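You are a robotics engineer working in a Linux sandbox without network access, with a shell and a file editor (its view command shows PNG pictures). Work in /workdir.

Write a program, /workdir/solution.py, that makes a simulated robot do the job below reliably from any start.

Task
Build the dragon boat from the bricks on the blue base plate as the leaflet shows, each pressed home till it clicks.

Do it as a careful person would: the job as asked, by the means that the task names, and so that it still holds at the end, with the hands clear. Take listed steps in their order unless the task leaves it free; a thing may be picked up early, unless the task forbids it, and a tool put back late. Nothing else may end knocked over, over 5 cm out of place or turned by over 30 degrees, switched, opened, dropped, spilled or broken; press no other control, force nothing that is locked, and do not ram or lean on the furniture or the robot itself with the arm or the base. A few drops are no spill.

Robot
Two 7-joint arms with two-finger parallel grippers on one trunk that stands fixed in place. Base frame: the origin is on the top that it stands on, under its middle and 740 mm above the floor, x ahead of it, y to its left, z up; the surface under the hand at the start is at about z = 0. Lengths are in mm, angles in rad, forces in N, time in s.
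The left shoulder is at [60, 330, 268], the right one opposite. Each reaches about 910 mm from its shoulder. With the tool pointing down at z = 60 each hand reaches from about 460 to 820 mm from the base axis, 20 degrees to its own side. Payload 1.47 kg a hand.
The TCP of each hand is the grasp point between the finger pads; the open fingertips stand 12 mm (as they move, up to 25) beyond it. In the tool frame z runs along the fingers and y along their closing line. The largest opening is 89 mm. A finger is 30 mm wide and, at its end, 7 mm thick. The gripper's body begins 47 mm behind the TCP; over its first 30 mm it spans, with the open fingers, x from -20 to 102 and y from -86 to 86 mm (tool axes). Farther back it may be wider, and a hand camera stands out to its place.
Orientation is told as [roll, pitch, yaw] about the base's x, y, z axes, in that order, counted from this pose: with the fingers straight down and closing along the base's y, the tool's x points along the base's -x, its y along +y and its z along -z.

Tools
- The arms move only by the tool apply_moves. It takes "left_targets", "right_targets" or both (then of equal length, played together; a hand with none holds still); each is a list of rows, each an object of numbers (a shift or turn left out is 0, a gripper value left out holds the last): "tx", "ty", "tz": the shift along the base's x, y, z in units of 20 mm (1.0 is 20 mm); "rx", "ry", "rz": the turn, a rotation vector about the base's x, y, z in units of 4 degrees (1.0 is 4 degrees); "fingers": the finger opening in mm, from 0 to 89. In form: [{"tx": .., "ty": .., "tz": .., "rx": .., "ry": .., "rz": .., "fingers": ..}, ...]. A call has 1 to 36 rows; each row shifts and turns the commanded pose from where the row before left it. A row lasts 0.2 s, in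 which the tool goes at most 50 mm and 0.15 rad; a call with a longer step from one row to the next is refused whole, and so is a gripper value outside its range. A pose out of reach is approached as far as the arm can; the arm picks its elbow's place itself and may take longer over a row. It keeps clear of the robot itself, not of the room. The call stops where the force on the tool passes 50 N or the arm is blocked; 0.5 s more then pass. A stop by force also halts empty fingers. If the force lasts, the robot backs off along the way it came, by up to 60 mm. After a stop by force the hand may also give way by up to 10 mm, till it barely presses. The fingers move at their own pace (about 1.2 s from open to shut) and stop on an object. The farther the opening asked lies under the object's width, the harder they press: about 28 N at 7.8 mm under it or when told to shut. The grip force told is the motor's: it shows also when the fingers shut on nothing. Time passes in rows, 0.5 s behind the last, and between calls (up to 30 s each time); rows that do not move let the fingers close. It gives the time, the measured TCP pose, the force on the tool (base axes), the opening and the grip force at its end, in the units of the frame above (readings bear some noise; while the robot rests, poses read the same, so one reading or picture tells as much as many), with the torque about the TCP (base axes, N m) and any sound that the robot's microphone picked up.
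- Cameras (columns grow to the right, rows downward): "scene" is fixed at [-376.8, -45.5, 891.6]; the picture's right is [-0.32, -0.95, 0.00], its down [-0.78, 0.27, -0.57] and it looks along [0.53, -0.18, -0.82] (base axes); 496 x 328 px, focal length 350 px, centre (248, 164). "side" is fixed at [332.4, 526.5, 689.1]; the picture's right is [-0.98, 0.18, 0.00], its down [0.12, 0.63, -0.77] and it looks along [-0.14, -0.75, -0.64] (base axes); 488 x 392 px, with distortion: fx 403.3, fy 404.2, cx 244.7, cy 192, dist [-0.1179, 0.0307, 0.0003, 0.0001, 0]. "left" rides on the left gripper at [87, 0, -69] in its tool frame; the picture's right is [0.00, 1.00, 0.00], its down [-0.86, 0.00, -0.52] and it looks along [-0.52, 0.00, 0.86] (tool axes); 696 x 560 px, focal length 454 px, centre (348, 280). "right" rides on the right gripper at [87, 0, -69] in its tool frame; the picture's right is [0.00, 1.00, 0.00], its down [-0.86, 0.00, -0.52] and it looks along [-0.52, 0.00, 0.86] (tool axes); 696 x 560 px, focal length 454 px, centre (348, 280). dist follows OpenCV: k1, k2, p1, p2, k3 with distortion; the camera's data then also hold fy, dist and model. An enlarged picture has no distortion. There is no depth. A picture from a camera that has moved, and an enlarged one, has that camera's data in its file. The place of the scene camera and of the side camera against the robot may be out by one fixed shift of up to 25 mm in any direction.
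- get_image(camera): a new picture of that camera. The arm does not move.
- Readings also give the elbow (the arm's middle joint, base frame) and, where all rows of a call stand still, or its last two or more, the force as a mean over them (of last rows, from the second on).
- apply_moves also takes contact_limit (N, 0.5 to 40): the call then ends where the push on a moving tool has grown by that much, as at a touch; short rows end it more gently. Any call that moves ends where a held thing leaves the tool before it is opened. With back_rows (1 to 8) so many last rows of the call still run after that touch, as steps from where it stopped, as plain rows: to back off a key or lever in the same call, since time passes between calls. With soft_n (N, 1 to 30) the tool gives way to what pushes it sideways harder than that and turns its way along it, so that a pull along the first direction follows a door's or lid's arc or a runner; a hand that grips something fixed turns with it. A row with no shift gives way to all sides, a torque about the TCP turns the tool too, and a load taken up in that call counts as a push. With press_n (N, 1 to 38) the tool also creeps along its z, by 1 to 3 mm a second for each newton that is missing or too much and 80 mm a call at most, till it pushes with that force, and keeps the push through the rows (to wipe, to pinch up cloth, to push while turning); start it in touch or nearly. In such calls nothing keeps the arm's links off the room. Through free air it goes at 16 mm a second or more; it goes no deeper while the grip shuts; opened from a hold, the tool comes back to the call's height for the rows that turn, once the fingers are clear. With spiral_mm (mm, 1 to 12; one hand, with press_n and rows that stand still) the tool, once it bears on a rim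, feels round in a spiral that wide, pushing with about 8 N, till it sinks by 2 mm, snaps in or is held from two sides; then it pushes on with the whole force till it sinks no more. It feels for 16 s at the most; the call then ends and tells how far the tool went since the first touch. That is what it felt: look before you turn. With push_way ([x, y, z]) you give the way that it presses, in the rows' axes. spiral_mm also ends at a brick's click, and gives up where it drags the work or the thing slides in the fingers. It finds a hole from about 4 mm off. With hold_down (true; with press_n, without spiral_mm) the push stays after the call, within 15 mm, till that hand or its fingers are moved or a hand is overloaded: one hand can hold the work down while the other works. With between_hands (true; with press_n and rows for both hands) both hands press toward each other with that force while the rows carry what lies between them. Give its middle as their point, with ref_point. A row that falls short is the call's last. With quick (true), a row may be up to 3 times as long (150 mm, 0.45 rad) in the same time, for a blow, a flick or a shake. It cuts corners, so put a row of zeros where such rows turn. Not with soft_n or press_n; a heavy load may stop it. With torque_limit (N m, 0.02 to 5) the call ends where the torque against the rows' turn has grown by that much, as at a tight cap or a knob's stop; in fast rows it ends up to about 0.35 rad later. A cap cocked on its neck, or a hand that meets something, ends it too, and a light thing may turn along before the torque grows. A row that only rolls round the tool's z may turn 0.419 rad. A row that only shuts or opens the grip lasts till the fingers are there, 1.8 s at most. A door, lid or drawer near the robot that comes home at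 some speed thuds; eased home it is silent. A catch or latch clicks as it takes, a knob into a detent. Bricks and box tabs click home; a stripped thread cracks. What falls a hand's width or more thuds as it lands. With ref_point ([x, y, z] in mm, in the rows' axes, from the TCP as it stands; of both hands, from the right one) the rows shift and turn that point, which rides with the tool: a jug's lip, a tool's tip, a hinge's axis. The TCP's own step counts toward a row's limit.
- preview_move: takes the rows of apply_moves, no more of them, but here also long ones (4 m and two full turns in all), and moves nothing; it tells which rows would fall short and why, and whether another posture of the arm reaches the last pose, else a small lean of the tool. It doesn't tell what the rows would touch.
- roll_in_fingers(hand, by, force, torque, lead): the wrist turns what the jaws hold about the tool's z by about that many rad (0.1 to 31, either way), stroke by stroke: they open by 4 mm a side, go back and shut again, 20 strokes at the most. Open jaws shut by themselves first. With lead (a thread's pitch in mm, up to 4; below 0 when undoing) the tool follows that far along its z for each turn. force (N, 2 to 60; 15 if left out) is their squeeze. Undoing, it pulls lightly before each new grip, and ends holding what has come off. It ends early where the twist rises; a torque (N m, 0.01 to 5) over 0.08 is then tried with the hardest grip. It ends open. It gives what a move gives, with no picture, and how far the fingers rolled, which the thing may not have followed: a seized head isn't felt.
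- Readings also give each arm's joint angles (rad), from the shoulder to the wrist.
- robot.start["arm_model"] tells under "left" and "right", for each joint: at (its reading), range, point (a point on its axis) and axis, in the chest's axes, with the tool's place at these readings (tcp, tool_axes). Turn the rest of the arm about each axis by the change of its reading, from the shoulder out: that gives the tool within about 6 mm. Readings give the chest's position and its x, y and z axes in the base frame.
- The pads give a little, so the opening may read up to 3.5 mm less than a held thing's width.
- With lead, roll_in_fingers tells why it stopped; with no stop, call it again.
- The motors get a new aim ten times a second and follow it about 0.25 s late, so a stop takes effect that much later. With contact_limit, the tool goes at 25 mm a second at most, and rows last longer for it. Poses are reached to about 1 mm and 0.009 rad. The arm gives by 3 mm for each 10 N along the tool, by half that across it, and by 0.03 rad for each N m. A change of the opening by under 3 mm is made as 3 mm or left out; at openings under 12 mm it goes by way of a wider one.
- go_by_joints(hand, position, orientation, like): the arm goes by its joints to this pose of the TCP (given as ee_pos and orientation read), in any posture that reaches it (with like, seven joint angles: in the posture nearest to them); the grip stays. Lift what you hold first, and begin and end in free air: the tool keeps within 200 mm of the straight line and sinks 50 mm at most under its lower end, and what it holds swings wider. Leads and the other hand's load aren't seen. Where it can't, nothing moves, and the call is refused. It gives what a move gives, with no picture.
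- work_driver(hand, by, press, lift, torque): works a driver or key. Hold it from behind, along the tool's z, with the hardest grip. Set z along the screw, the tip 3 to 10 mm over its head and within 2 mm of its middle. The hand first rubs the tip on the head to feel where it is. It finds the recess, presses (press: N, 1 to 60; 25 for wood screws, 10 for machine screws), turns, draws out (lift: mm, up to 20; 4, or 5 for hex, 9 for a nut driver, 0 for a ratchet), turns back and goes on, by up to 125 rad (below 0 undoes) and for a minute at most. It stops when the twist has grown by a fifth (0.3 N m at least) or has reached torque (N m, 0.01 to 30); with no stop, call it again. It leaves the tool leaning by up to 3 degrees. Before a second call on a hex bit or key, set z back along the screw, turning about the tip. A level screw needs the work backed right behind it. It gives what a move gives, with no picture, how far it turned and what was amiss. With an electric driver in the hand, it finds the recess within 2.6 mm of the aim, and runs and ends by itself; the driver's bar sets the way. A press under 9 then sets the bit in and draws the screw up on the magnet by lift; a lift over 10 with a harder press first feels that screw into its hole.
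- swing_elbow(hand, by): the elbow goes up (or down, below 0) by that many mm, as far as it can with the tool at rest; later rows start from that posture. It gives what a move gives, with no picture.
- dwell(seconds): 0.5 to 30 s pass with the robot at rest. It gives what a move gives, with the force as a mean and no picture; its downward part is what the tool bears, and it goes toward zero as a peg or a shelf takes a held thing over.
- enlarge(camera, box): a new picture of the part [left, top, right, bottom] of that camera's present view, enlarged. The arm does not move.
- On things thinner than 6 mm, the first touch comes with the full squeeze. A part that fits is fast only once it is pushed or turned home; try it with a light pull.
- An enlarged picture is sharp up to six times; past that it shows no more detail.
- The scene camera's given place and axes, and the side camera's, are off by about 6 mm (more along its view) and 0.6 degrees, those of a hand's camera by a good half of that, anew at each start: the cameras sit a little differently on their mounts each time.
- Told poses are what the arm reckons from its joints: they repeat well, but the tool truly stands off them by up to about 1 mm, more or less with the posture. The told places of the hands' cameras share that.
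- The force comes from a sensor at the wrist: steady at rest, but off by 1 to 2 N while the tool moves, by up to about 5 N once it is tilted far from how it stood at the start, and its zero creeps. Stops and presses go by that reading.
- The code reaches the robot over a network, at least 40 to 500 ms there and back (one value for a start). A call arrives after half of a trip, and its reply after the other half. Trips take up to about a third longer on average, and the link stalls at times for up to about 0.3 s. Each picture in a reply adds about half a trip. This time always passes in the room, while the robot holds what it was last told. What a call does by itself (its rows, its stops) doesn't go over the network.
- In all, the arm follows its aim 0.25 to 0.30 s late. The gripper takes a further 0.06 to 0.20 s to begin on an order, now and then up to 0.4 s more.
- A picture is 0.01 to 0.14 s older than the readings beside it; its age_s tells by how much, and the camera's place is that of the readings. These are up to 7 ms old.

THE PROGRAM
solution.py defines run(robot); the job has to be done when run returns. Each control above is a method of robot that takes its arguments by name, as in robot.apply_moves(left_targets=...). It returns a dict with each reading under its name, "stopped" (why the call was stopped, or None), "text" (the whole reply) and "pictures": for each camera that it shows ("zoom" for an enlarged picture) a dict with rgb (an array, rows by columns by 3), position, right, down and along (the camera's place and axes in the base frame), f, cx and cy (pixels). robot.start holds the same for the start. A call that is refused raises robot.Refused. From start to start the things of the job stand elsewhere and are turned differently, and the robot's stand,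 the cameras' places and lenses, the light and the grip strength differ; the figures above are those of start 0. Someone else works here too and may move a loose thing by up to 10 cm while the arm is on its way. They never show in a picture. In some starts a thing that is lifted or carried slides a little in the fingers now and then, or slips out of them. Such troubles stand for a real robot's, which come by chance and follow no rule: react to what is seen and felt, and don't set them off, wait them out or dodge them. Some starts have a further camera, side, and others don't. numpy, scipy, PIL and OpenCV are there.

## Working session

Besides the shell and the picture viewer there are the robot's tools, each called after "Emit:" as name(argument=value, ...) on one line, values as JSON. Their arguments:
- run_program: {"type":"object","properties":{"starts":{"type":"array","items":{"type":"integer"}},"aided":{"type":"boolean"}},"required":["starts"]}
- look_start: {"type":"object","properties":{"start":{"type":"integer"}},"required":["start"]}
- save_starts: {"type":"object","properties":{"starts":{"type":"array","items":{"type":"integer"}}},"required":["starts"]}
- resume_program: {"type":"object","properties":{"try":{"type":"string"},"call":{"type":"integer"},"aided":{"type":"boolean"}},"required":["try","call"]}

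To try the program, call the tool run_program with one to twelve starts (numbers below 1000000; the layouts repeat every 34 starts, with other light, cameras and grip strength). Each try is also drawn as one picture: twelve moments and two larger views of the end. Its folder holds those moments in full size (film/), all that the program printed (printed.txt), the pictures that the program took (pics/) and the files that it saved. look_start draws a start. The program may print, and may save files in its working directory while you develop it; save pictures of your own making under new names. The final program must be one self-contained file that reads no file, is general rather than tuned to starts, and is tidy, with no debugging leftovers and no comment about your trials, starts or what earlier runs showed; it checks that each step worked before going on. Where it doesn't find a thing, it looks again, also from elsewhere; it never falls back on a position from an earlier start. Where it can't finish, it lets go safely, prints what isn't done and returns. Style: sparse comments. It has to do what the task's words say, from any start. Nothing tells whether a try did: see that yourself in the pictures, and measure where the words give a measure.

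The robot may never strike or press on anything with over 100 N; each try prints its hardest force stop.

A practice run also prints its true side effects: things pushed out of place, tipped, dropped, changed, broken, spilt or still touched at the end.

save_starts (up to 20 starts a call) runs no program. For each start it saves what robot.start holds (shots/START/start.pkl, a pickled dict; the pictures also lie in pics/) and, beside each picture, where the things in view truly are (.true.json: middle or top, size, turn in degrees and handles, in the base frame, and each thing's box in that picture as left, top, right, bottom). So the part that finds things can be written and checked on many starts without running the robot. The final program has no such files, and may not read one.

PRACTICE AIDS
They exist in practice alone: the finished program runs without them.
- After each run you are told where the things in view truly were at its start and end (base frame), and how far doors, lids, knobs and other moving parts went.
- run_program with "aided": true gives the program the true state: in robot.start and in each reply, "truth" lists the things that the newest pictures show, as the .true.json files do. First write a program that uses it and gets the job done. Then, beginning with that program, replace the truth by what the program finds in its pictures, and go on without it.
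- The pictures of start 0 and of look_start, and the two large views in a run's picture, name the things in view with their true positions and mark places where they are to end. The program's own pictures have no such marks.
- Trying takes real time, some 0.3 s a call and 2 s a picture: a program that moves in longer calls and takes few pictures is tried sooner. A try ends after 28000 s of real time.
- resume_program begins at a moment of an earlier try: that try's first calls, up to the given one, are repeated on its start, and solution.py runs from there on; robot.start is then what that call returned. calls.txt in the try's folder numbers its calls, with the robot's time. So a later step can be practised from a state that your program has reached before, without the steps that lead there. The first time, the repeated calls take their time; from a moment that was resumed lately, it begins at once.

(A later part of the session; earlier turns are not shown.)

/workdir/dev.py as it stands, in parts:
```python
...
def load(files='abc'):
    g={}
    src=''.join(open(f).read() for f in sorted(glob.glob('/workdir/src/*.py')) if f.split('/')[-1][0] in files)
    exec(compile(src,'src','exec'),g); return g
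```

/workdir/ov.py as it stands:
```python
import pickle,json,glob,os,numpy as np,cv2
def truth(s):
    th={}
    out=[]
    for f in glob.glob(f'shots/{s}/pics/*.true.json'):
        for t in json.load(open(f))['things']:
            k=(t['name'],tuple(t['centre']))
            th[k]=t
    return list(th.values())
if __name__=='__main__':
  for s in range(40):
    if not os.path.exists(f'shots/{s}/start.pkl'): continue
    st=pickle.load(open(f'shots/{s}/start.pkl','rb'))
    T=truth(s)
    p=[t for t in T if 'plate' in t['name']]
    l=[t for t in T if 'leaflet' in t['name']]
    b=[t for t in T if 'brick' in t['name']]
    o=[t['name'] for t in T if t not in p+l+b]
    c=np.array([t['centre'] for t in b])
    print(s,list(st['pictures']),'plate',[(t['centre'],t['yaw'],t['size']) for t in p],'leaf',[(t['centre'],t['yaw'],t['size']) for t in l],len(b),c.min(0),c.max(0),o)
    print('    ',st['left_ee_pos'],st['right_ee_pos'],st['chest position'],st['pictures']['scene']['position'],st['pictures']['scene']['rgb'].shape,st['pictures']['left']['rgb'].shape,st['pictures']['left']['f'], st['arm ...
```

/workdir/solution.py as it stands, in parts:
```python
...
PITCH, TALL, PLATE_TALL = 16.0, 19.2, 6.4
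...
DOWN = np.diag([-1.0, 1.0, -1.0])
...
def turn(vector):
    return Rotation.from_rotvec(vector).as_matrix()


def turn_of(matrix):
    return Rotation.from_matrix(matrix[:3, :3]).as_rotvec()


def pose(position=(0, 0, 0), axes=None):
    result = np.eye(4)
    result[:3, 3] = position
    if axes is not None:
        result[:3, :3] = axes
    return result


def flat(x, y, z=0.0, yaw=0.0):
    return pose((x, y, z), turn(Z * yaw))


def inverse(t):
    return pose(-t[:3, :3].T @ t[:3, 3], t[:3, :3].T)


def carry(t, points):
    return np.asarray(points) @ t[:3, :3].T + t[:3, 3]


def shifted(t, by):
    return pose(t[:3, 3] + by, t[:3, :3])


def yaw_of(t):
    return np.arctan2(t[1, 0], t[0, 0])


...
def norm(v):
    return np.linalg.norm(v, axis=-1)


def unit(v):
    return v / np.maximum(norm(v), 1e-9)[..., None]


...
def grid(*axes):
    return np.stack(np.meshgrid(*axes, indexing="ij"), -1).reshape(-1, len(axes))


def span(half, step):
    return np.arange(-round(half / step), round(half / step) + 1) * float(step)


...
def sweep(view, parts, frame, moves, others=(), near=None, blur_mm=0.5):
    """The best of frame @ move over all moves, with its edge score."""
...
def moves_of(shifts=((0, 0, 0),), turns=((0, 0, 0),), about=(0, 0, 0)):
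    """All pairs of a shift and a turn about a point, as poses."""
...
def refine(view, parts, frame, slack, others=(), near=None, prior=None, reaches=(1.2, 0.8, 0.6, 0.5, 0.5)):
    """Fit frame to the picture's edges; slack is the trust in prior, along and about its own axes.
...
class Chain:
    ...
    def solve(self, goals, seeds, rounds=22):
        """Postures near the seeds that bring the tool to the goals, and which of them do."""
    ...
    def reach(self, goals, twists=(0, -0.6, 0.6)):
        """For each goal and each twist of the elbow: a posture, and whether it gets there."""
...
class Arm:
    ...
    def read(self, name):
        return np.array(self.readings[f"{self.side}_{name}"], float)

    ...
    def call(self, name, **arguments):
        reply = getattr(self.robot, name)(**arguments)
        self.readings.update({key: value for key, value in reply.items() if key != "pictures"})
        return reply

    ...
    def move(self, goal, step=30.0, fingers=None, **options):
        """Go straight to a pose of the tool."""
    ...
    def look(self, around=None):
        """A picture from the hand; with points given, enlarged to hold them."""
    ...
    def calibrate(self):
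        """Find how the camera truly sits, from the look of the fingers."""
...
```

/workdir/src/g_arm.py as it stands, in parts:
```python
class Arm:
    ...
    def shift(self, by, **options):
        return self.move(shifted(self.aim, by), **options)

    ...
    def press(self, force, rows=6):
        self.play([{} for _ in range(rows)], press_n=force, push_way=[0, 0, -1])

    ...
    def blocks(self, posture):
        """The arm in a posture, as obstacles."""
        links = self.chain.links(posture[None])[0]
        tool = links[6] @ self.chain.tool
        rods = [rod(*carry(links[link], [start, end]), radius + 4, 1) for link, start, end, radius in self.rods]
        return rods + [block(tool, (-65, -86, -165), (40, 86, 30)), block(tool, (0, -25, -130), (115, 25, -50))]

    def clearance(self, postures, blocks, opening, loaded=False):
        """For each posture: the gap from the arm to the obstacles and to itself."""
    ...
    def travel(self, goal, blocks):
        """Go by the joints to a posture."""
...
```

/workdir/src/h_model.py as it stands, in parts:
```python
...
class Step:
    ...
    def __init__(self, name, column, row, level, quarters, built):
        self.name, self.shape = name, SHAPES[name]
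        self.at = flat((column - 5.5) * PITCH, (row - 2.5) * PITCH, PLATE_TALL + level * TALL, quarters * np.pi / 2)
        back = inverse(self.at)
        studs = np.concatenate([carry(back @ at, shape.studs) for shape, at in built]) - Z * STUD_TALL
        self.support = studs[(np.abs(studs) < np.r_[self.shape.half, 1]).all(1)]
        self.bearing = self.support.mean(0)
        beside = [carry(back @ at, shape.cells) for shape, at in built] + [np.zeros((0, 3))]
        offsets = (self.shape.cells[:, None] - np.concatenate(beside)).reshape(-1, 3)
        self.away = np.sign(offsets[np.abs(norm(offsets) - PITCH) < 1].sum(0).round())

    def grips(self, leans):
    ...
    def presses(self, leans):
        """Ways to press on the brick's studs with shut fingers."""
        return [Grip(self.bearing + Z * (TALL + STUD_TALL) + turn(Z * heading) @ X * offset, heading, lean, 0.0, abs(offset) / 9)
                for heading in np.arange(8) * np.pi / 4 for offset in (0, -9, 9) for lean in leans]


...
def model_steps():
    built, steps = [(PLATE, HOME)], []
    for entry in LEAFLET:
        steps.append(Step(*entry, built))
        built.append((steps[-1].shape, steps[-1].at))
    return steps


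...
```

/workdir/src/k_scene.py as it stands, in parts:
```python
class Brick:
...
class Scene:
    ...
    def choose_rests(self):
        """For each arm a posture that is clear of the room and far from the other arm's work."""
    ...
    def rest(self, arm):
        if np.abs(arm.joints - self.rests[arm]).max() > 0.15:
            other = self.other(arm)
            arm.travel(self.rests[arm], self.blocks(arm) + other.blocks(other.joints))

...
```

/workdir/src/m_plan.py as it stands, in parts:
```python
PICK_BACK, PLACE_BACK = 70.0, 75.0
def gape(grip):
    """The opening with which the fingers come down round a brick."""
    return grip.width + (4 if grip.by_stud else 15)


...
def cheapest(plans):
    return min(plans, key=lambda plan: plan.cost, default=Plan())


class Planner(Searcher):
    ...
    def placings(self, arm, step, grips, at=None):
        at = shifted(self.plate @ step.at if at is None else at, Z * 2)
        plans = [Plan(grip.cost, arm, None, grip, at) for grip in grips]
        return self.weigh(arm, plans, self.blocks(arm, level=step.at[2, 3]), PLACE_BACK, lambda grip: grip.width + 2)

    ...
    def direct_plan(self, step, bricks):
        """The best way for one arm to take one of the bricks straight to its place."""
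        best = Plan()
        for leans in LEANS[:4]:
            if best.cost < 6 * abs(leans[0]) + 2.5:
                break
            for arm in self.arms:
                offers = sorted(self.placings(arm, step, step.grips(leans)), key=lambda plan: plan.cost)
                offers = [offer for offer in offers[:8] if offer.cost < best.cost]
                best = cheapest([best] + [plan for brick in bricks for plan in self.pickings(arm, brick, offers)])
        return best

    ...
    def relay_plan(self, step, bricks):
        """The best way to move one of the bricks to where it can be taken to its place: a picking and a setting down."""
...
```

```bash
cd /workdir; cat > src/l_search.py <<'E'


def settle(view, parts, frame, others=(), radius=2.5, slack=(5, 5, 5, 0.01, 0.01, 0.05), near=None):
    """Fit a frame that is known to a few millimetres: the frame, and the share of edges that agree."""
    shifts = grid(span(radius, 0.5), span(radius, 0.5), span(min(radius, 2), 1))
    frame, _ = sweep(view, parts, frame, moves_of(shifts), others, near)
    return refine(view, parts, frame, slack, others, near, reaches=(1.2, 1.0, 0.8, 0.6, 0.5, 0.5))[:2]


class Searcher(Scene):
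    def check_brick(self, arm, brick):
        view = arm.look(carry(brick.at, brick.shape.middle + 1.25 * (brick.shape.outline - brick.shape.middle)))
        at, agreement = settle(view, [(brick.shape, HOME)], brick.at, radius=3.5, slack=(9, 9, 1, 0.002, 0.002, 0.1))
        note("brick", vec(inverse(brick.at) @ at), agreement)
        brick.at = flat(*at[:3, 3], yaw_of(at))
        return True

    def check_model(self, arm):
        view = arm.look()
        others = []
        if arm.load is not None:
            others = [(arm.load, view.tool @ arm.held)]
        at, agreement = settle(view, self.built, self.plate, others, radius=5)
        note("model", vec(inverse(self.plate) @ at), agreement)
        self.plate = flat(*at[:3, 3], yaw_of(at))
        return True
E
cat > src/n_build.py <<'E'


STARTED = 3.9


class Builder(Planner):
    """Takes the bricks and sets them in."""

    def take(self, plan):
        """Pick a brick up; tells whether it is in the fingers."""
        arm, brick, grip = plan.arm, plan.brick, plan.grip
        self.travel(arm, plan.posture)
        arm.grip(gape(grip))
        variant, before = inverse(brick.at) @ plan.at, brick.at
        if not self.check_brick(arm, brick):
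            return False
        if len(brick.shape.cells) == 1:
            brick.at = flat(*brick.at[:3, 3], yaw_of(before))
        at = brick.at @ variant
        tool = at @ grip.tool
        arm.move(tool @ pose(-Z * PICK_BACK), tool @ pose(-Z * 32))
        if grip.by_stud:
            arm.move(shifted(tool, Z * 2.5), step=10, contact_limit=8)
            arm.grip(11.5)
            arm.move(shifted(tool, -Z * 3), step=0.7, contact_limit=3)
            note("stud touch", vec(inverse(tool) @ arm.tool), arm.read("ft_force"))
        elif not arm.move(tool, step=8, contact_limit=6):
            arm.move(arm.aim @ pose(-Z * PICK_BACK))
            return False
        arm.grip(0)
        note("grip", arm.opening, arm.read("gripper_force"))
        held = inverse(arm.tool) @ at
        arm.load, arm.held = brick.shape, shifted(held, -Y * held[1, 3])
        arm.move(shifted(tool, Z * 6), shifted(tool, Z * 6) @ pose(-Z * PICK_BACK))
        self.loose.remove(brick)
        self.measure_load(arm, arm.look(self.load_points(arm)), grip)
        return True

    def load_points(self, arm):
        return carry(arm.tool @ arm.held, arm.load.middle + (arm.load.outline - arm.load.middle) * 1.2)

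    def measure_load(self, arm, view, grip):
        slack = (5, 5, 5, 0.02, 0.02, 0.03) if len(arm.load.cells) > 1 else (2, 2, 0.1, 0.002, 0.002, 1e-4)
        at, agreement = settle(view, [(arm.load, HOME)], view.tool @ arm.held, radius=1.5, slack=slack)
        note("load", vec(inverse(view.tool @ arm.held) @ at), agreement, arm.opening)
        arm.held = inverse(view.tool) @ at
        return at

    def measure(self, arm, step, grip):
        """Look closely at the held brick and its place; gives the brick's pose against its place."""
        seat = self.plate @ step.at
        view = arm.look(np.r_[self.load_points(arm), carry(seat, step.bearing + grid([-42, 42], [-42, 42], [0]))])
        at = self.measure_load(arm, view, grip)
        plate, agreement = settle(view, self.built, self.plate, [(arm.load, at)], near=(seat[:3, 3], 110))
        self.plate = plate
        error = inverse(plate @ step.at) @ at
        note("  error", vec(error), "bearing", carry(error, step.bearing) - step.bearing, agreement)
        keep(view, arm, self, step)
        return error

    def over(self, arm, step, offset):
        """The tool's pose with the held brick at an offset from its place."""
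        return self.plate @ step.at @ pose(offset) @ inverse(arm.held)

    def align(self, arm, step, offset):
        """The arm takes only coarse steps: try aims round the goal, and lean a little for the rest."""
        goal = self.plate @ step.at @ pose(offset)

        def miss():
            return (carry(goal, step.bearing) - carry(arm.tool @ arm.held, step.bearing)) * [1, 1, 0]

        wanted = goal @ inverse(arm.held)
        arm.move(wanted, step=8)
        drift = wanted @ inverse(arm.tool)
        level = pose(arm.aim[:3, 3] + Z * (wanted[2, 3] - arm.tool[2, 3]) * 0.7, turn(turn_of(drift) * 0.7) @ arm.aim[:3, :3])
        tried, aim = [], level
        for _ in range(4):
            arm.move(aim)
            tried.append((norm(miss()), aim))
            if tried[-1][0] < 0.3:
                break
            aim = shifted(aim, miss() * 0.5 + unit(miss()) * 0.3)
        best = min(tried, key=lambda pair: pair[0])[1]
        if best is not arm.aim:
            arm.move(best)
        lever = arm.tool[2, 3] - goal[2, 3]
        for _ in range(3):
            if norm(miss()) < 0.22:
                break
            lean = turn_of(arm.aim @ inverse(best)) + np.cross(miss(), Z) / lever
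            arm.move(pose(best[:3, 3], turn(lean * min(1, 0.016 / norm(lean))) @ best[:3, :3]))
        note("align", [round(t[0], 2) for t in tried], miss() @ goal[:3, :3])

    def start(self, arm, step, grip):
        """Bring the held brick onto its studs; tells whether they have entered."""
        self.measure(arm, step, grip)
        for attempt in range(8):
            arm.clicked = False
            if arm.tool[2, 3] > self.over(arm, step, Z * 15)[2, 3]:
                if any(abs(at[2, 3] - step.at[2, 3]) < 1 and norm(at[:3, 3] - step.at[:3, 3]) < 70 for _, at in self.built):
                    self.align(arm, step, step.away * 1.3 + Z * 21.5)
                free = arm.move(self.over(arm, step, step.away * 1.3 + Z * 6.5), step=3, contact_limit=3)
                error = self.measure(arm, step, grip)
                if not free and error[2, 3] > 8:
                    arm.shift(Z * 4)
                    continue
            self.align(arm, step, Z * 5.6)
            arm.shift(-Z * 3.6, step=1.2)
            note("touch", arm.read("ft_force"), arm.clicked)
            error = self.measure(arm, step, grip)
            if (carry(error, step.bearing)[2] < STARTED or arm.clicked):
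                return True
            arm.shift(Z * 3.6)
            self.measure(arm, step, grip)
        return False

    def place(self, arm, step, grip):
        plan = cheapest(self.placings(arm, step, [grip]))
        self.travel(arm, plan.posture)
        self.check_model(arm)
        arm.move(self.over(arm, step, Z * 27))
        started = self.start(arm, step, grip)
        lever = norm(carry(arm.held, step.bearing)[:2])
        if started and lever < 20:
            for force in (12, 18, 24):
                arm.press(force)
                note("press", force, arm.read("ft_force"), arm.clicked, vec(inverse(self.over(arm, step, 0 * Z)) @ arm.tool))
                if arm.clicked:
                    break
        elif started:
            arm.shift(-Z * 1.2)
            note("more", arm.read("ft_force"))
        self.measure(arm, step, grip)
        arm.grip(grip.width + 6)
        arm.load = None
        arm.move(arm.aim @ pose(-Z * 30))
        if not arm.clicked:
            self.press_home(step)
        else:
            arm.move(arm.aim @ pose(-Z * 40))
        self.built.append((step.shape, step.at))

    def press_home(self, step):
        for leans in LEANS[:3]:
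            plan = cheapest(plan for arm in self.arms for plan in self.placings(arm, step, step.presses(leans)))
            if plan.arm:
                break
        arm = plan.arm
        self.built.append((step.shape, shifted(step.at, Z * 3.5)))
        self.travel(arm, plan.posture)
        arm.grip(0)
        self.check_model(arm)
        self.built.pop()
        tool = self.plate @ step.at @ plan.grip.tool
        arm.move(tool @ pose(-Z * PLACE_BACK), tool @ pose(-Z * 15), shifted(tool, Z * 6))
        for force in (12, 20, 28, 38):
            arm.press(force)
            note("finger press", force, arm.read("ft_force"), arm.clicked, vec(inverse(tool) @ arm.tool))
            if arm.clicked:
                break
        arm.move(tool @ pose(-Z * PLACE_BACK))

    def set_down(self, arm, down):
        self.travel(arm, down.posture)
        tool = down.at @ inverse(arm.held)
        arm.move(tool @ pose(-Z * 20), shifted(tool, Z * 4))
        arm.move(shifted(tool, -Z * 3), step=1, contact_limit=3)
        at = arm.tool @ arm.held
        arm.grip(gape(down.grip))
        arm.load = None
        arm.move(arm.aim @ pose(-Z * PICK_BACK))
        self.loose.append(Brick(down.brick.name, flat(*at[:2, 3], 0, yaw_of(at))))

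    def do_step(self, step):
        for _ in range(4):
            bricks = [brick for brick in self.loose if brick.name == step.name]
            plan = self.direct_plan(step, bricks)
            if plan.cost > 8:
                relay, down = self.relay_plan(step, bricks)
                if relay.cost + 2 < plan.cost:
                    note("RELAY", relay.arm.side, relay.grip.lean)
                    if self.take(relay):
                        self.set_down(relay.arm, down)
                    continue
            note("STEP", step.name, plan.arm.side, plan.cost, "lean", plan.grip.lean, vec(plan.grip.tool), plan.grip.by_stud)
            if self.take(plan):
                return self.place(plan.arm, step, plan.grip)
E
cat > dbg.py <<'E'


np.set_printoptions(precision=2, suppress=True, linewidth=200)
LOG = open("log.txt", "w")
KEPT = [0]


def vec(t):
    return np.r_[t[:3, 3], np.degrees(turn_of(t))]


def note(*things):
    print(*[f"{t:.2f}" if isinstance(t, (float, np.floating)) else t for t in things], file=LOG, flush=True)


def keep(v, arm, job, step=None):
    import pickle
    KEPT[0] += 1
    pickle.dump(dict(rgb=cv2.imencode(".png", v.rgb)[1], f=v.f, centre=v.centre, camera=v.camera, tool=v.tool, opening=v.opening,
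                     P=job.plate, held=arm.held, n=len(job.built) - 1), open(f"v{KEPT[0]:03d}.pkl", "wb"))
    note("   kept", KEPT[0])
E
cat > e7.py <<'E'
NAMES={'red two-by-four brick':'red two-by-four','red two-by-three brick':'red two-by-three','yellow round brick':'yellow round','brown one-by-six brick':'brown one-by-six','green two-by-two sloped brick':'green slope','green two-by-two brick':'green two-by-two','green two-by-three brick':'green two-by-three','orange two-by-two sloped brick':'orange slope','white round brick':'white round'}
def run(robot):
    J=Builder(robot)
    for t in robot.start['truth']:
        at=flat(*t['centre'][:2],0,np.radians(t['yaw']))
        if 'plate' in t['name']: J.plate=at
        elif 'leaflet' in t['name']: J.leaflet=at
        elif t['name'] in NAMES and not any(norm(b.at[:3,3]-at[:3,3])<5 for b in J.loose): J.loose.append(Brick(NAMES[t['name']],at))
    J.choose_rests()
    for a in J.arms: a.shift(Z*80)
    for a in J.arms: J.rest(a);note('cal',a.calibrate(),vec(inverse(a.told_mount)@a.mount))
    for step in model_steps(): J.do_step(step)
    for a in J.arms: J.rest(a)
E
cat src/*.py dbg.py e7.py > solution.py; python -c "import ast;ast.parse(open('solution.py').read())"
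```

```text
(no output)
```

Emit:
run_program(starts=[1], aided=true)

```text
start 1: the program crashed; ended at 751 s after 495 calls; force stops 0; side effects: none; picture: runs/015_start1/film.png
truly, at the start (base frame, mm): blue base plate middle [303.0, 55.0, 5.0], turned -90.0 degrees; red two-by-four brick middle [282.0, 280.0, 12.0], turned 103.0 degrees; red two-by-four brick middle [335.0, 424.0, 12.0], turned 73.0 degrees; red two-by-three brick middle [297.0, -148.0, 12.0], turned 86.0 degrees; red two-by-three brick middle [336.0, 529.0, 12.0], turned -140.0 degrees; yellow round brick middle [329.0, 190.0, 12.0], turned 140.0 degrees; brown one-by-six brick middle [206.0, 106.0, 12.0], turned -118.0 degrees; brown one-by-six brick middle [162.0, 202.0, 12.0], turned 1.0 degrees; green two-by-two sloped brick middle [110.0, -127.0, 12.0], turned 155.0 degrees; green two-by-two brick middle [483.0, -159.0, 12.0], turned -93.0 degrees; green two-by-three brick middle [190.0, -19.0, 12.0], turned 118.0 degrees; orange two-by-two sloped brick middle [208.0, -190.0, 12.0], turned 33.0 degrees; white round brick middle [277.0, 500.0, 12.0], turned -123.0 degrees; white round brick middle [355.0, 341.0, 12.0], turned 36.0 degrees; leaflet middle [571.0, 144.0, 133.0], turned -89.0 degrees
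truly, at the end (base frame, mm): blue base plate middle [292.0, -42.0, 5.0], turned -78.0 degrees; red two-by-four brick middle [286.0, -10.0, 18.0], turned 102.0 degrees; red two-by-four brick middle [298.0, -73.0, 18.0], turned 102.0 degrees; red two-by-three brick middle [388.0, -134.0, 12.0], turned 80.0 degrees; red two-by-three brick middle [319.0, -93.0, 37.0], turned -78.0 degrees; yellow round brick middle [309.0, -38.0, 37.0], turned -169.0 degrees; brown one-by-six brick middle [376.0, 70.0, 8.0], turned -89.0 degrees; brown one-by-six brick middle [303.0, 48.0, 22.0], turned 15.0 degrees; green two-by-two sloped brick middle [320.0, 152.0, 12.0], turned -89.0 degrees; green two-by-two brick middle [315.0, -3.0, 26.0], turned 102.0 degrees; green two-by-three brick middle [364.0, 7.0, 16.0], turned -47.0 degrees; orange two-by-two sloped brick middle [340.0, 41.0, 21.0], turned 84.0 degrees; white round brick middle [277.0, 500.0, 12.0], turned -123.0 degrees; white round brick middle [355.0, 341.0, 12.0], turned 36.0 degrees; leaflet middle [571.0, 144.0, 133.0], turned -89.0 degrees
Traceback (most recent call last):
  File "solution.py", line 1235, in run
    for step in model_steps(): J.do_step(step)
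                               ~~~~~~~~~^^^^^^
  File "solution.py", line 1202, in do_step
    return self.place(plan.arm, step, plan.grip)
           ~~~~~~~~~~^^^^^^^^^^^^^^^^^^^^^^^^^^^
  File "solution.py", line 1153, in place
    self.press_home(step)
    ~~~~~~~~~~~~~~~^^^^^^
  File "solution.py", line 1165, in press_home
    self.travel(arm, plan.posture)
    ~~~~~~~~~~~^^^^^^^^^^^^^^^^^^^
  File "solution.py", line 900, in travel
    self.rest(self.other(arm))
    ~~~~~~~~~^^^^^^^^^^^^^^^^^
  File "solution.py", line 897, in rest
    arm.travel(self.rests[arm], self.blocks(arm) + other.blocks(other.joints))
    ~~~~~~~~~~^^^^^^^^^^^^^^^^^^^^^^^^^^^^^^^^^^^^^^^^^^^^^^^^^^^^^^^^^^^^^^^^
  File "solution.py", line 711, in travel
    raise Trouble("there is no free way for the arm")
<run_path>.Trouble: there is no free way for the arm
```

```bash
cd /workdir
grep -v kept runs/015_start1/log.txt | cut -c1-130 | head -120
```

```text
cal True [-1.94  2.11  1.74  0.08 -0.03 -0.08]
cal True [ 0.13  1.33 -2.96  0.02  0.01  0.04]
STEP red two-by-four right 1.63 lean 0 [  0.     0.    31.57   0.   180.     0.  ] False
brick [-0.33  0.75 -0.59  0.02  0.13 -0.27] 0.93
grip 31.60 27.1
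load [-0.09 -0.08  0.08 -0.08 -0.27 -0.2 ] 0.90 31.60
model [ 0.8  -0.54 -0.35  0.08 -0.02  0.25] 0.99
load [-0.51  0.    0.41  0.    0.27 -0.04] 0.87 31.60
  error [-0.3  -0.54 27.7  -0.14  0.31  0.14] bearing [-0.3  -0.54 27.7 ] 0.87
load [ 0.04  0.02 -0.02  0.06 -0.02  0.07] 0.88 31.60
  error [ 0.38 -0.7   6.9  -0.12  0.27  0.22] bearing [ 0.38 -0.7   6.9 ] 0.85
align [np.float64(0.65), np.float64(0.41), np.float64(0.71), np.float64(0.74)] [-0.01  0.02  0.  ]
touch [-0.6 -0.9  3.7] False
load [ 0.04 -0.03 -0.03 -0.03 -0.   -0.07] 0.88 31.60
  error [-0.05 -0.04  3.63  0.53 -0.95 -0.15] bearing [-0.05 -0.04  3.63] 0.85
press 12 [-1.3 -3.2 11.4] False [ 1.55  0.79 -2.95 -0.54 -0.76  0.19]
press 18 [-2.8 -4.5 16.8] False [ 1.95  0.98 -1.05 -0.65 -0.82  0.19]
press 24 [-2.9 -5.  22.7] True [ 3.44  2.08  0.46 -0.65 -0.41  0.19]
load [ 0.11 -0.15  0.24 -0.69  0.33  0.06] 0.85 31.60
  error [ 0.05  0.    0.02 -0.05 -0.08 -0.09] bearing [0.05 0.   0.02] 0.87
STEP red two-by-four left 1.95 lean 0 [  0.     0.    31.57 180.    -0.     0.  ] False
brick [ 2.2  -1.15  0.21 -0.05 -0.19 -0.34] 0.82
grip 31.60 27.0
load [ 0.82  0.04  0.02  0.06  0.42 -0.04] 0.75 31.60
model [-0.97  1.41  0.63  0.02 -0.02  0.15] 0.97
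load [ 0.53 -0.06  0.48 -0.11 -0.21  0.07] 0.84 31.60
  error [-0.84  0.1  27.14 -0.15 -0.21  0.41] bearing [-0.84  0.1  27.14] 0.84
align [np.float64(0.21)] [-0.07  0.2  -0.  ]
load [-0.08 -0.05 -0.08 -0.15  0.01  0.03] 0.85 31.60
  error [ 0.68  0.66  6.01  0.11 -0.21 -0.08] bearing [0.68 0.66 6.01] 0.87
align [np.float64(0.54), np.float64(0.69), np.float64(0.9), np.float64(0.72)] [-0.2  -0.11  0.  ]
touch [-1.3  1.8  7.3] False
load [ 0.06  0.03  0.06  0.07 -0.03 -0.03] 0.86 31.60
  error [ 1.18  1.11  4.47  0.26 -0.21  0.19] bearing [1.18 1.11 4.47] 0.87
load [-0.01 -0.03 -0.01 -0.08  0.03  0.04] 0.85 31.60
  error [ 0.86  0.9   4.88  0.37 -0.51  0.22] bearing [0.86 0.9  4.88] 0.87
align [np.float64(0.04)] [-0.04  0.   -0.  ]
touch [0.7 1.3 4.3] False
load [-0.04  0.02 -0.03  0.08  0.05 -0.03] 0.86 31.60
  error [ 0.08 -0.04  3.5   0.36  0.    0.09] bearing [ 0.08 -0.04  3.5 ] 0.86
press 12 [-1.7  2.5 11.3] False [ 1.4   0.07 -3.23  0.2   0.02 -0.01]
press 18 [-3.   4.3 17.7] False [ 1.9  -0.33 -3.12  0.31  0.14 -0.01]
press 24 [-3.9  5.8 24.4] True [ 2.68 -0.92 -0.02  0.31  0.14 -0.01]
load [-0.06 -0.08  0.11 -0.33  0.12  0.  ] 0.87 31.60
  error [ 0.09 -0.02  0.15  0.02  0.    0.08] bearing [ 0.09 -0.02  0.15] 0.87
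STEP red two-by-three left 1.62 lean 0 [ 16.     0.    31.57   0.   180.     0.  ] False
brick [-0.06  0.11  0.41 -0.05 -0.1  -0.2 ] 0.94
grip 0.00 22.0
load [ 1.61  1.48  1.16 -0.07  0.04  0.19] 0.02 0.00
model [ 1.55 -0.19  0.22  0.04 -0.07  0.03] 0.93
load [-0.19  0.89 -2.56 -3.32 -0.66 -0.  ] 0.27 0.00
  error [-0.53  0.21 24.4  -3.51 -0.56  0.18] bearing [-0.53  0.26 24.55] 0.91
load [-0.86 -1.45  2.1  -0.8   0.25 -0.35] 0.33 0.00
  error [-1.55 -1.9   8.54 -0.91  0.05 -0.26] bearing [-1.55 -1.97  8.53] 0.87
align [np.float64(0.05)] [ 0.   -0.05  0.  ]
touch [0.4 0.1 0.1] False
load [-1.94 -0.36 -1.26  2.31  1.05  1.98] 0.30 0.00
  error [-1.73 -1.3   0.57  2.16  0.97  1.73] bearing [-1.74 -0.81  0.31] 0.88
press 12 [-2.1  2.  12.5] False [-0.5   0.07  3.14 -2.24  0.86 -1.63]
press 18 [-3.1  2.7 18.9] False [-0.69  0.47  3.25 -2.41  0.8  -1.52]
press 24 [-4.5  4.6 24.4] False [-0.59  0.67  3.16 -2.36  0.69 -1.52]
load [ 1.65 -1.13 -3.14  0.1   2.   -0.56] 0.25 0.00
  error [ 0.45 -1.66 -6.18  2.43  2.61  1.25] bearing [ 0.43 -1.29 -6.9 ] 0.88
model [-2.17  5.17 -1.16 -0.03  0.27  1.27] 0.43
finger press 12 [-1.5 -2.3  9. ] True [ 0.46 -1.09 18.92  0.11 -0.11 -0.01]
STEP red two-by-three left 1.61 lean 0 [ -8.     0.    31.57   0.   180.     0.  ] False
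brick [-0.55 -0.6   0.11  0.04 -0.11  0.36] 0.89
grip 31.60 26.4
load [-0.15  0.01  0.21 -0.02 -0.15  0.21] 0.77 31.60
model [ 1.52  0.73  0.62  0.08 -0.15  0.22] 0.50
load [-0.07 -0.01  0.12  0.07 -0.06 -0.02] 0.81 31.60
  error [ 0.07 -0.71 26.24 -0.14 -0.13 -0.03] bearing [ 0.07 -0.71 26.22] 0.39
load [-0.34 -0.02  0.21 -0.06  0.2  -0.02] 0.82 31.60
  error [-0.56 -0.42  6.35 -0.21  0.18 -0.06] bearing [-0.56 -0.41  6.37] 0.42
align [np.float64(0.21)] [ 0.1  -0.19  0.  ]
touch [-0.2  0.6  2.7] False
load [ 0.25  0.   -0.18 -0.03 -0.09  0.04] 0.82 31.60
  error [ 0.48 -0.03  2.66  0.17 -0.52 -0.04] bearing [ 0.48 -0.02  2.58] 0.40
press 12 [-1.5  2.7 12.6] True [-1.18  1.41  0.57 -0.06 -0.42  0.15]
load [-0.14 -0.06  0.12 -0.1   0.08 -0.06] 0.84 31.60
  error [ 0.36 -0.07 -0.19 -0.05 -0.34 -0.15] bearing [ 0.36 -0.05 -0.24] 0.42
STEP yellow round right 2.82 lean 0 [  0.     0.    31.57   0.   180.     0.  ] False
brick [ 1.2   0.76 -0.45  0.04 -0.01 -0.11] 0.88
grip 31.60 26.8
load [ 0.09  0.07 -0.15  0.11 -0.32  0.21] 0.74 31.60
model [-0.85  0.21 -0.83 -0.22  0.2  -0.29] 0.42
load [-0.32  0.01  0.3   0.03  0.06 -0.06] 0.80 31.60
  error [-0.31 -0.32 27.15 -0.06  0.16 -0.21] bearing [-0.31 -0.32 27.15] 0.39
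align [np.float64(0.49), np.float64(1.28), np.float64(0.62), np.float64(0.4)] [ 0.06 -0.02 -0.  ]
load [ 0.03 -0.05 -0.03 -0.04 -0.03 -0.02] 0.80 31.60
  error [-0.27 -0.19  6.42 -0.02  0.33  0.33] bearing [-0.27 -0.19  6.42] 0.38
align [np.float64(0.89), np.float64(0.86), np.float64(0.62), np.float64(0.53)] [ 0.26 -0.23 -0.  ]
touch [-0.7 -0.1  0.9] False
load [ 0.05  0.   -0.06  0.02  0.02  0.06] 0.77 31.60
  error [ 0.48 -0.03  2.72 -0.06 -0.66  0.27] bearing [ 0.48 -0.03  2.72] 0.36
press 12 [-1.9 -3.3 11.8] True [ 1.43  1.36  0.51 -0.1  -0.42 -0.23]
load [-0.03  0.    0.08 -0.07  0.05 -0.01] 0.80 31.60
  error [ 0.36  0.02 -0.27 -0.01 -0.4   0.17] bearing [ 0.36  0.02 -0.27] 0.35
STEP brown one-by-six right 4.49 lean 0 [-35.     0.    31.99 180.    -0.     0.  ] False
brick [ 1.07 -0.24 -0.32 -0.01 -0.01  0.26] 0.86
grip 15.60 27.2
load [ 0.5  -0.16  0.14 -0.26  0.15 -0.19] 0.79 15.60
model [-0.95 -0.54 -0.08  0.18 -0.02 -0.05] 0.54
load [ 0.02 -0.24  0.06 -0.44 -0.04 -0.01] 0.74 15.60
  error [-0.75 -0.14 27.29 -0.4  -0.06 -0.07] bearing [-0.75 -0.14 27.29] 0.38
align [np.float64(0.24)] [0.14 0.11 0.  ]
load [-0.03 -0.03  0.02 -0.13  0.07  0.05] 0.72 15.60
  error [-0.22 -0.76  6.82  0.02 -0.11 -0.02] bearing [-0.22 -0.76  6.82] 0.32
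align [np.float64(0.59), np.float64(0.64), np.float64(0.48), np.float64(0.63)] [ 0.05 -0.02  0.  ]
touch [-0.6 -0.8  3.6] False
load [ 0.1  -0.22  0.06 -0.42 -0.15  0.04] 0.74 15.60
  error [-0.06  1.31  4.4   0.17 -0.24  0.  ] bearing [-0.06  1.31  4.4 ] 0.32
load [-0.05 -0.03 -0.04 -0.11  0.03  0.01] 0.73 15.60
  error [-0.21  0.31  5.24  0.02 -0.03  0.01] bearing [-0.21  0.31  5.24] 0.33
align [np.float64(0.2)] [-0.17  0.12  0.  ]
touch [-0.7 -1.5  3.9] False
load [-0.   -0.04  0.   -0.08 -0.02 -0.07] 0.72 15.60
  error [ 0.11  0.6   4.33 -0.02 -0.13 -0.12] bearing [0.11 0.6  4.33] 0.30
load [-0.01 -0.09  0.01 -0.27  0.04  0.  ] 0.75 15.60
  error [-0.73  0.64  5.17 -0.3  -0.06 -0.12] bearing [-0.73  0.64  5.17] 0.33
```

```bash
cd /workdir; python - <<'E'
s=open('src/n_build.py').read()
i=s.index('    def align(');j=s.index('    def place(')
s=s[:i]+'''    def align(self, arm, step, offset):
        """The arm takes steps of a millimetre: go to the nearest, and lean a little for the rest."""
        goal = self.plate @ step.at @ pose(offset)
        wanted = goal @ inverse(arm.held)
        arm.move(wanted, step=8)
        place, lean = arm.tool[:3, 3], np.zeros(3)
        misses = []
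        for _ in range(4):
            miss = (carry(goal, step.bearing) - carry(arm.tool @ arm.held, step.bearing)) * [1, 1, 0]
            misses.append(round(float(norm(miss)), 2))
            if norm(miss) < 0.2 or len(misses) == 4:
                break
            lean += 0.8 * np.cross(miss, Z) / (place[2] - goal[2, 3])
            lean *= min(1, 0.024 / norm(lean))
            arm.move(pose(place, turn(lean) @ wanted[:3, :3]))
        arm.move(pose(place, arm.aim[:3, :3]))
        note("align", misses, miss @ goal[:3, :3])

    def lower(self, arm, by):
        """Go down a little; gives the force that this met."""
        before = arm.read("ft_force")[2]
        arm.shift(-Z * by, step=1.5)
        return arm.read("ft_force")[2] - before

    def start(self, arm, step, grip):
        """Bring the held brick onto its studs; tells whether they have entered."""
        self.measure(arm, step, grip)
        arm.clicked, inside, drift = False, not step.crowded, np.zeros(3)
        for attempt in range(12):
            if not inside:
                self.align(arm, step, step.away * 1.2 + Z * 20.7)
                force = self.lower(arm, 3.6)
                note("enter", force)
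                inside = force < 2
                if not inside:
                    self.measure(arm, step, grip)
                    arm.shift(Z * 3.6)
                    continue
            if attempt == 0 or arm.tool[2, 3] > self.over(arm, step, Z * 10)[2, 3]:
                arm.move(self.over(arm, step, step.away * 0.9 + Z * 6.5), step=4)
                self.measure(arm, step, grip)
            self.align(arm, step, step.away * 0.1 - drift + Z * 5.5)
            if step.crowded and norm(self.measure(arm, step, grip)[:2, 3]) > 0.45:
                self.align(arm, step, step.away * 0.1 - drift + Z * 5.5)
            hover = arm.tool @ arm.held
            force = self.lower(arm, 3.4)
            moved = inverse(hover) @ arm.tool @ arm.held
            drift = (0.7 * (carry(moved, step.bearing) - step.bearing)).clip(-0.5, 0.5) * [1, 1, 0]
            note("touch", force, arm.clicked, "drift", drift / 0.7)
            error = self.measure(arm, step, grip)
            if carry(error, step.support)[:, 2].min() < STARTED or arm.clicked:
                note("STARTED at", attempt)
                return True
            arm.shift(Z * 3.4)
        return False

'''+s[j:]
s=s.replace('''        held = inverse(arm.tool) @ at
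        arm.load''','''        if not -4 < arm.opening - grip.width < 1.5:
            arm.grip(gape(grip))
            arm.move(tool @ pose(-Z * PICK_BACK))
            return False
        held = inverse(arm.tool) @ at
        arm.load''')
open('src/n_build.py','w').write(s)
s=open('src/h_model.py').read()
s=s.replace('''        self.away = np.sign(offsets[np.abs(norm(offsets) - PITCH) < 1].sum(0).round())
''','''        offsets = offsets[np.abs(norm(offsets) - PITCH) < 1]
        self.crowded, self.away = len(offsets) > 0, np.sign(offsets.sum(0).round())
''')
open('src/h_model.py','w').write(s)
s=open('e7.py').read()
s=s.replace("def run(robot):\n    J=Builder(robot)",'''class Aided(Builder):
    def truth(self,arm,name,at):
        T=[t for t in arm.readings.get('truth',[]) if NAMES.get(t['name'],t['name'])==name and t['centre'][2]<14]
        if not T: return None
        t=min(T,key=lambda t:norm(t['centre'][:2]-at[:2,3]));return flat(*t['centre'][:2],0,np.radians(t['yaw']))
    def check_brick(self,arm,brick):
        arm.look();t=self.truth(arm,brick.name,brick.at)
        if t is None: arm.call('get_image',camera='scene');t=self.truth(arm,brick.name,brick.at)
        if norm(t[:2,3]-brick.at[:2,3])>5: note('MOVED',t[:2,3]-brick.at[:2,3]);brick.at=t;return False
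        return super().check_brick(arm,brick)
def run(robot):
    J=Aided(robot)''')
open('e7.py','w').write(s)
s=open('src/m_plan.py').read()
s=s.replace("offers = [offer for offer in offers[:8] if offer.cost < best.cost]","offers = [offer for offer in offers[:8] if offer.cost < best.cost]")
open('src/m_plan.py','w').write(s)
E
cat src/*.py dbg.py e7.py > solution.py
```

```text
(no output)
```

Emit:
run_program(starts=[1,19], aided=true)

```text
start 1: the program crashed; ended at 45 s after 29 calls; force stops 0; side effects: none; picture: runs/016_start1/film.png
truly, at the start (base frame, mm): blue base plate middle [303.0, 55.0, 5.0], turned -90.0 degrees; red two-by-four brick middle [282.0, 280.0, 12.0], turned 103.0 degrees; red two-by-four brick middle [335.0, 424.0, 12.0], turned 73.0 degrees; red two-by-three brick middle [297.0, -148.0, 12.0], turned 86.0 degrees; red two-by-three brick middle [336.0, 529.0, 12.0], turned -140.0 degrees; yellow round brick middle [329.0, 190.0, 12.0], turned 140.0 degrees; brown one-by-six brick middle [206.0, 106.0, 12.0], turned -118.0 degrees; brown one-by-six brick middle [162.0, 202.0, 12.0], turned 1.0 degrees; green two-by-two sloped brick middle [110.0, -127.0, 12.0], turned 155.0 degrees; green two-by-two brick middle [483.0, -159.0, 12.0], turned -93.0 degrees; green two-by-three brick middle [190.0, -19.0, 12.0], turned 118.0 degrees; orange two-by-two sloped brick middle [208.0, -190.0, 12.0], turned 33.0 degrees; white round brick middle [277.0, 500.0, 12.0], turned -123.0 degrees; white round brick middle [355.0, 341.0, 12.0], turned 36.0 degrees; leaflet middle [571.0, 144.0, 133.0], turned -89.0 degrees
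truly, at the end (base frame, mm): blue base plate middle [303.0, 55.0, 5.0], turned -90.0 degrees; red two-by-four brick middle [204.0, 273.0, 12.0], turned 106.0 degrees; red two-by-four brick middle [335.0, 424.0, 12.0], turned 73.0 degrees; red two-by-three brick middle [297.0, -148.0, 12.0], turned 86.0 degrees; red two-by-three brick middle [336.0, 529.0, 12.0], turned -140.0 degrees; yellow round brick middle [329.0, 190.0, 12.0], turned 140.0 degrees; brown one-by-six brick middle [206.0, 106.0, 12.0], turned -118.0 degrees; brown one-by-six brick middle [162.0, 202.0, 12.0], turned 1.0 degrees; green two-by-two sloped brick middle [110.0, -127.0, 12.0], turned 155.0 degrees; green two-by-two brick middle [483.0, -159.0, 12.0], turned -93.0 degrees; green two-by-three brick middle [190.0, -19.0, 12.0], turned 118.0 degrees; orange two-by-two sloped brick middle [208.0, -190.0, 12.0], turned 33.0 degrees; white round brick middle [277.0, 500.0, 12.0], turned -123.0 degrees; white round brick middle [355.0, 341.0, 12.0], turned 36.0 degrees; leaflet middle [571.0, 144.0, 133.0], turned -89.0 degrees
Traceback (most recent call last):
  File "solution.py", line 1254, in run
    for step in model_steps(): J.do_step(step)
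                               ~~~~~~~~~^^^^^^
  File "solution.py", line 1210, in do_step
    if self.take(plan):
       ~~~~~~~~~^^^^^^
  File "solution.py", line 1028, in take
    self.travel(arm, plan.posture)
    ~~~~~~~~~~~^^^^^^^^^^^^^^^^^^^
  File "solution.py", line 902, in travel
    arm.travel(posture, self.blocks(arm))
    ~~~~~~~~~~^^^^^^^^^^^^^^^^^^^^^^^^^^^
  File "solution.py", line 722, in travel
    raise Trouble(f"the arm refused a move: {refusal}") from None
<run_path>.Trouble: the arm refused a move: it found no way there; nothing moved

start 19: the program crashed; ended at 136 s after 119 calls; force stops 0; side effects: none; picture: runs/016_start19/film.png
truly, at the start (base frame, mm): blue base plate middle [443.0, 137.0, 5.0], turned -111.0 degrees; red two-by-four brick middle [718.0, 511.0, 12.0], turned 126.0 degrees; red two-by-four brick middle [731.0, 375.0, 12.0], turned -155.0 degrees; red two-by-three brick middle [281.0, 11.0, 12.0], turned 119.0 degrees; red two-by-three brick middle [266.0, 360.0, 12.0], turned -165.0 degrees; yellow round brick middle [98.0, -135.0, 12.0], turned -150.0 degrees; brown one-by-six brick middle [236.0, 97.0, 12.0], turned 140.0 degrees; brown one-by-six brick middle [514.0, 331.0, 12.0], turned 98.0 degrees; green two-by-two sloped brick middle [168.0, 294.0, 12.0], turned 24.0 degrees; green two-by-two brick middle [191.0, 69.0, 12.0], turned 43.0 degrees; green two-by-three brick middle [189.0, -43.0, 12.0], turned -18.0 degrees; orange two-by-two sloped brick middle [47.0, 131.0, 12.0], turned 158.0 degrees; white round brick middle [429.0, 367.0, 12.0], turned 162.0 degrees; white round brick middle [641.0, 313.0, 12.0], turned 48.0 degrees; leaflet middle [596.0, -4.0, 133.0], turned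 -135.0 degrees
truly, at the end (base frame, mm): blue base plate middle [448.0, 136.0, 5.0], turned -111.0 degrees; red two-by-four brick middle [437.0, 106.0, 18.0], turned -111.0 degrees; red two-by-four brick middle [460.0, 166.0, 18.0], turned -111.0 degrees; red two-by-three brick middle [474.0, 203.0, 38.0], turned 69.0 degrees; red two-by-three brick middle [266.0, 360.0, 12.0], turned -165.0 degrees; yellow round brick middle [98.0, -135.0, 12.0], turned -150.0 degrees; brown one-by-six brick middle [236.0, 97.0, 12.0], turned 140.0 degrees; brown one-by-six brick middle [514.0, 331.0, 12.0], turned 98.0 degrees; green two-by-two sloped brick middle [168.0, 294.0, 12.0], turned 24.0 degrees; green two-by-two brick middle [191.0, 69.0, 12.0], turned 43.0 degrees; green two-by-three brick middle [189.0, -43.0, 12.0], turned -18.0 degrees; orange two-by-two sloped brick middle [47.0, 131.0, 12.0], turned 158.0 degrees; white round brick middle [429.0, 367.0, 12.0], turned 162.0 degrees; white round brick middle [641.0, 313.0, 12.0], turned 48.0 degrees
Traceback (most recent call last):
  File "solution.py", line 1254, in run
    for step in model_steps(): J.do_step(step)
                               ~~~~~~~~~^^^^^^
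  File "solution.py", line 1210, in do_step
    if self.take(plan):
       ~~~~~~~~~^^^^^^
  File "solution.py", line 1028, in take
    self.travel(arm, plan.posture)
    ~~~~~~~~~~~^^^^^^^^^^^^^^^^^^^
  File "solution.py", line 902, in travel
    arm.travel(posture, self.blocks(arm))
    ~~~~~~~~~~^^^^^^^^^^^^^^^^^^^^^^^^^^^
  File "solution.py", line 711, in travel
    raise Trouble("there is no free way for the arm")
<run_path>.Trouble: there is no free way for the arm
```

```bash
cd /workdir; cat runs/016_start1/log.txt | cut -c1-130; tail -8 runs/016_start1/calls.txt | cut -c1-330; grep -v -e kept -e ^load runs/016_start19/log.txt | cut -c1-130 | tail -45; tail -5 runs/016_start19/calls.txt | cut -c1-300
```

```text
cal True [-1.95  2.12  1.75  0.08 -0.02 -0.08]
cal True [ 0.12  1.31 -2.99  0.02  0.01  0.03]
STEP red two-by-four right 1.63 lean 0 [  0.     0.    31.57   0.   180.     0.  ] False
brick [-0.15  0.61 -0.72 -0.02  0.1  -0.25] 0.95
grip 0.00 19.5
STEP red two-by-four right 1.62 lean 0 [  0.     0.    31.57   0.   180.     0.  ] False
MOVED [-77.44  -6.71]
STEP red two-by-four right 1.66 lean 0 [  0.     0.    31.57   0.   180.     0.  ] False
21 33.7 s apply_moves
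22 35.9 s apply_moves
23 38.0 s apply_moves
24 40.1 s apply_moves
25 41.8 s apply_moves
26 43.0 s go_by_joints
27 44.3 s apply_moves
28 44.6 s get_image
grip 31.50 27.7
model [ 0.67 -0.47  0.58  0.17  0.01 -0.65] 0.98
  error [-1.74  0.13 27.44 -0.24  0.01  0.17] bearing [-1.74  0.13 27.44] 0.86
  error [-1.28 -0.73  6.67 -0.37  0.09  0.08] bearing [-1.28 -0.73  6.67] 0.87
align [0.78, 0.23, 0.29, 0.28] [-0.26  0.08  0.  ]
touch 4.10 False drift [-0.13  0.34 -0.  ]
  error [ 0.01 -0.01  3.5   0.35 -0.68 -0.01] bearing [ 0.01 -0.01  3.5 ] 0.85
STARTED at 0
press 12 [-3.2  1.9 12.2] False [-0.26  1.47 -2.81 -0.53 -0.64  0.  ]
press 18 [-4.6  2.8 17.9] False [ 0.19  2.58 -2.4  -0.64 -0.7   0.  ]
press 24 [-6.4  1.6 23.5] True [-0.09  2.69  0.3  -0.64 -0.58  0.  ]
  error [ 0.07 -0.    0.11  0.11 -0.15 -0.07] bearing [ 0.07 -0.    0.11] 0.87
STEP red two-by-four left 1.64 lean 0 [  0.     0.    31.57   0.   180.     0.  ] False
brick [-0.88 -1.15  1.28 -0.07 -0.15 -0.58] 0.88
grip 31.50 27.6
model [-0.1  -0.13 -0.14  0.02  0.07  0.13] 0.94
  error [-1.07 -0.15 27.19 -0.29  0.34 -0.26] bearing [-1.07 -0.15 27.19] 0.78
align [0.6, 0.24, 0.19] [ 0.19 -0.02 -0.  ]
enter 0.10
  error [-0.02 -0.7   6.29 -0.07 -0.11 -0.15] bearing [-0.02 -0.7   6.29] 0.84
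align [0.39, 0.27, 0.35, 0.04] [-0.04 -0.    0.  ]
  error [ 0.09 -0.04  5.51  0.04 -1.12 -0.11] bearing [ 0.09 -0.04  5.51] 0.84
touch 2.60 False drift [-0.06 -0.01 -0.  ]
  error [ 0.03 -0.08  3.7  -0.06 -1.1  -0.14] bearing [ 0.03 -0.08  3.7 ] 0.84
STARTED at 0
press 12 [-2.9  2.  11.2] False [-0.17  1.45 -2.62 -0.01 -1.03  0.13]
press 18 [-3.4  2.7 15.7] False [-0.4   2.49 -0.81 -0.24 -1.08  0.13]
press 24 [-5.5  2.6 23.4] True [-0.77  2.64  0.59 -0.24 -0.97  0.13]
  error [-0.35  0.04  0.29 -0.01  0.1  -0.07] bearing [-0.35  0.04  0.29] 0.85
STEP red two-by-three left 1.56 lean 0 [ 16.    -0.    31.57 180.    -0.     0.  ] False
brick [ 0.46 -0.07  0.23 -0.08 -0.15  0.16] 0.92
grip 31.50 28.4
model [-0.    0.7   0.07  0.02  0.13  0.03] 0.93
  error [ 0.23  1.14 27.04  0.04 -0.26  0.11] bearing [ 0.23  1.17 27.12] 0.84
  error [ 0.76  0.02  6.77 -0.04 -0.48  0.11] bearing [0.75 0.05 6.9 ] 0.82
align [0.83, 0.45, 0.5, 0.4] [-0.13  0.37 -0.  ]
touch 3.50 False drift [ 0.13  0.53 -0.  ]
  error [0.12 0.79 4.62 0.97 0.72 0.01] bearing [0.12 0.8  4.42] 0.82
align [0.51, 0.21, 0.07] [-0.06  0.05 -0.  ]
touch 2.20 False drift [-0.09  0.35 -0.  ]
  error [-0.11 -0.08  3.49  0.33  1.14  0.19] bearing [-0.12 -0.03  3.18] 0.83
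STARTED at 1
press 12 [-3.6  1.7 12.9] True [ 0.48  0.74  0.01  0.35 -1.04 -0.22]
  error [-0.64 -0.01  0.2   0.27  1.32  0.23] bearing [-0.64  0.06 -0.17] 0.84
STEP red two-by-three right 2.40 lean 0 [ -8.     0.    31.57   0.   180.     0.  ] False
115 130.0 s apply_moves
116 131.0 s apply_moves
117 132.0 s apply_moves
118 134.7 s go_by_joints
119 136.3 s go_by_joints
```

```bash
cd /workdir; cat > e8.py <<'E'
exec_names=None
def run(robot):
    J=Builder(robot);L,R=J.arms
    t=[t for t in robot.start['truth'] if 'leaflet' in t['name']][0];J.leaflet=flat(*t['centre'][:2],0,np.radians(t['yaw']))
    J.choose_rests()
    for a in J.arms: a.shift(Z*80)
    for a in J.arms: J.rest(a)
    note(L.tool[:3,3],R.tool[:3,3]);R.grip(45)
    B=J.blocks(R);once=[]
    def probe(name,start,way,yaw,lean=0):
        T=lambda d: flat(*(np.array(start)+d*np.array(way)),yaw)@pose(axes=turn(Y*lean)@DOWN)
        q,ok=R.chain.reach(T(0)[None],(0,.5));q=q[ok][0]
        try: R.travel(q,B)
        except Trouble as e: note(name,e);return
        ds=np.arange(1,37)*5.;Q=[];qq=R.joints
        for d in ds: qq=R.chain.solve(T(d)[None],qq[None])[0][0];Q.append(qq)
        C=R.clearance(np.array(Q),B,45)
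        r=robot.preview_move(right_targets=[dict(zip(('tx','ty','tz'),(np.array(way)*5/20).tolist()))]*36)
        note(name,'clear',C[::3].round());note('   ',r['text'][:420].replace('\n',' | '))
        if not once: once.append(1);note(list(r))
        for i in range(0,36,2):
            if C[i]>55: continue
            if C[i]<0: break
            t=T(ds[i])
            try: R.call('go_by_joints',hand='right',position=t[:3,3].tolist(),orientation=Rotation.from_matrix(t[:3,:3]@DOWN).as_euler('xyz').tolist(),like=Q[i].tolist());R.aim=t
            except robot.Refused as e: note('   refused row',i+1,C[i],e);break
            if abs(R.joints-Q[i]).max()>.15: note('   other posture',i+1,C[i],R.joints-Q[i]);break
        else: note('   all ok')
        note('   last',i+1,C[i]);R.move(T(0))
    probe('column',[300,250,110],[-.9,.4,0],np.pi)
    probe('column side',[300,250,110],[-.9,.4,0],np.pi/2)
    probe('mast front',[270,0,70],[-1,0,0],np.pi)
    probe('mast front side',[270,0,70],[-1,0,0],np.pi/2)
    probe('mast right',[90,-120,70],[-.4,.3,0],2.3)
    probe('own',[330,-330,70],[-1,0,0],np.pi,.6)
    probe('own2',[330,-330,70],[-1,0,0],np.pi,-.6)
E
cat src/*.py dbg.py e8.py > solution.py
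```

```text
(no output)
```

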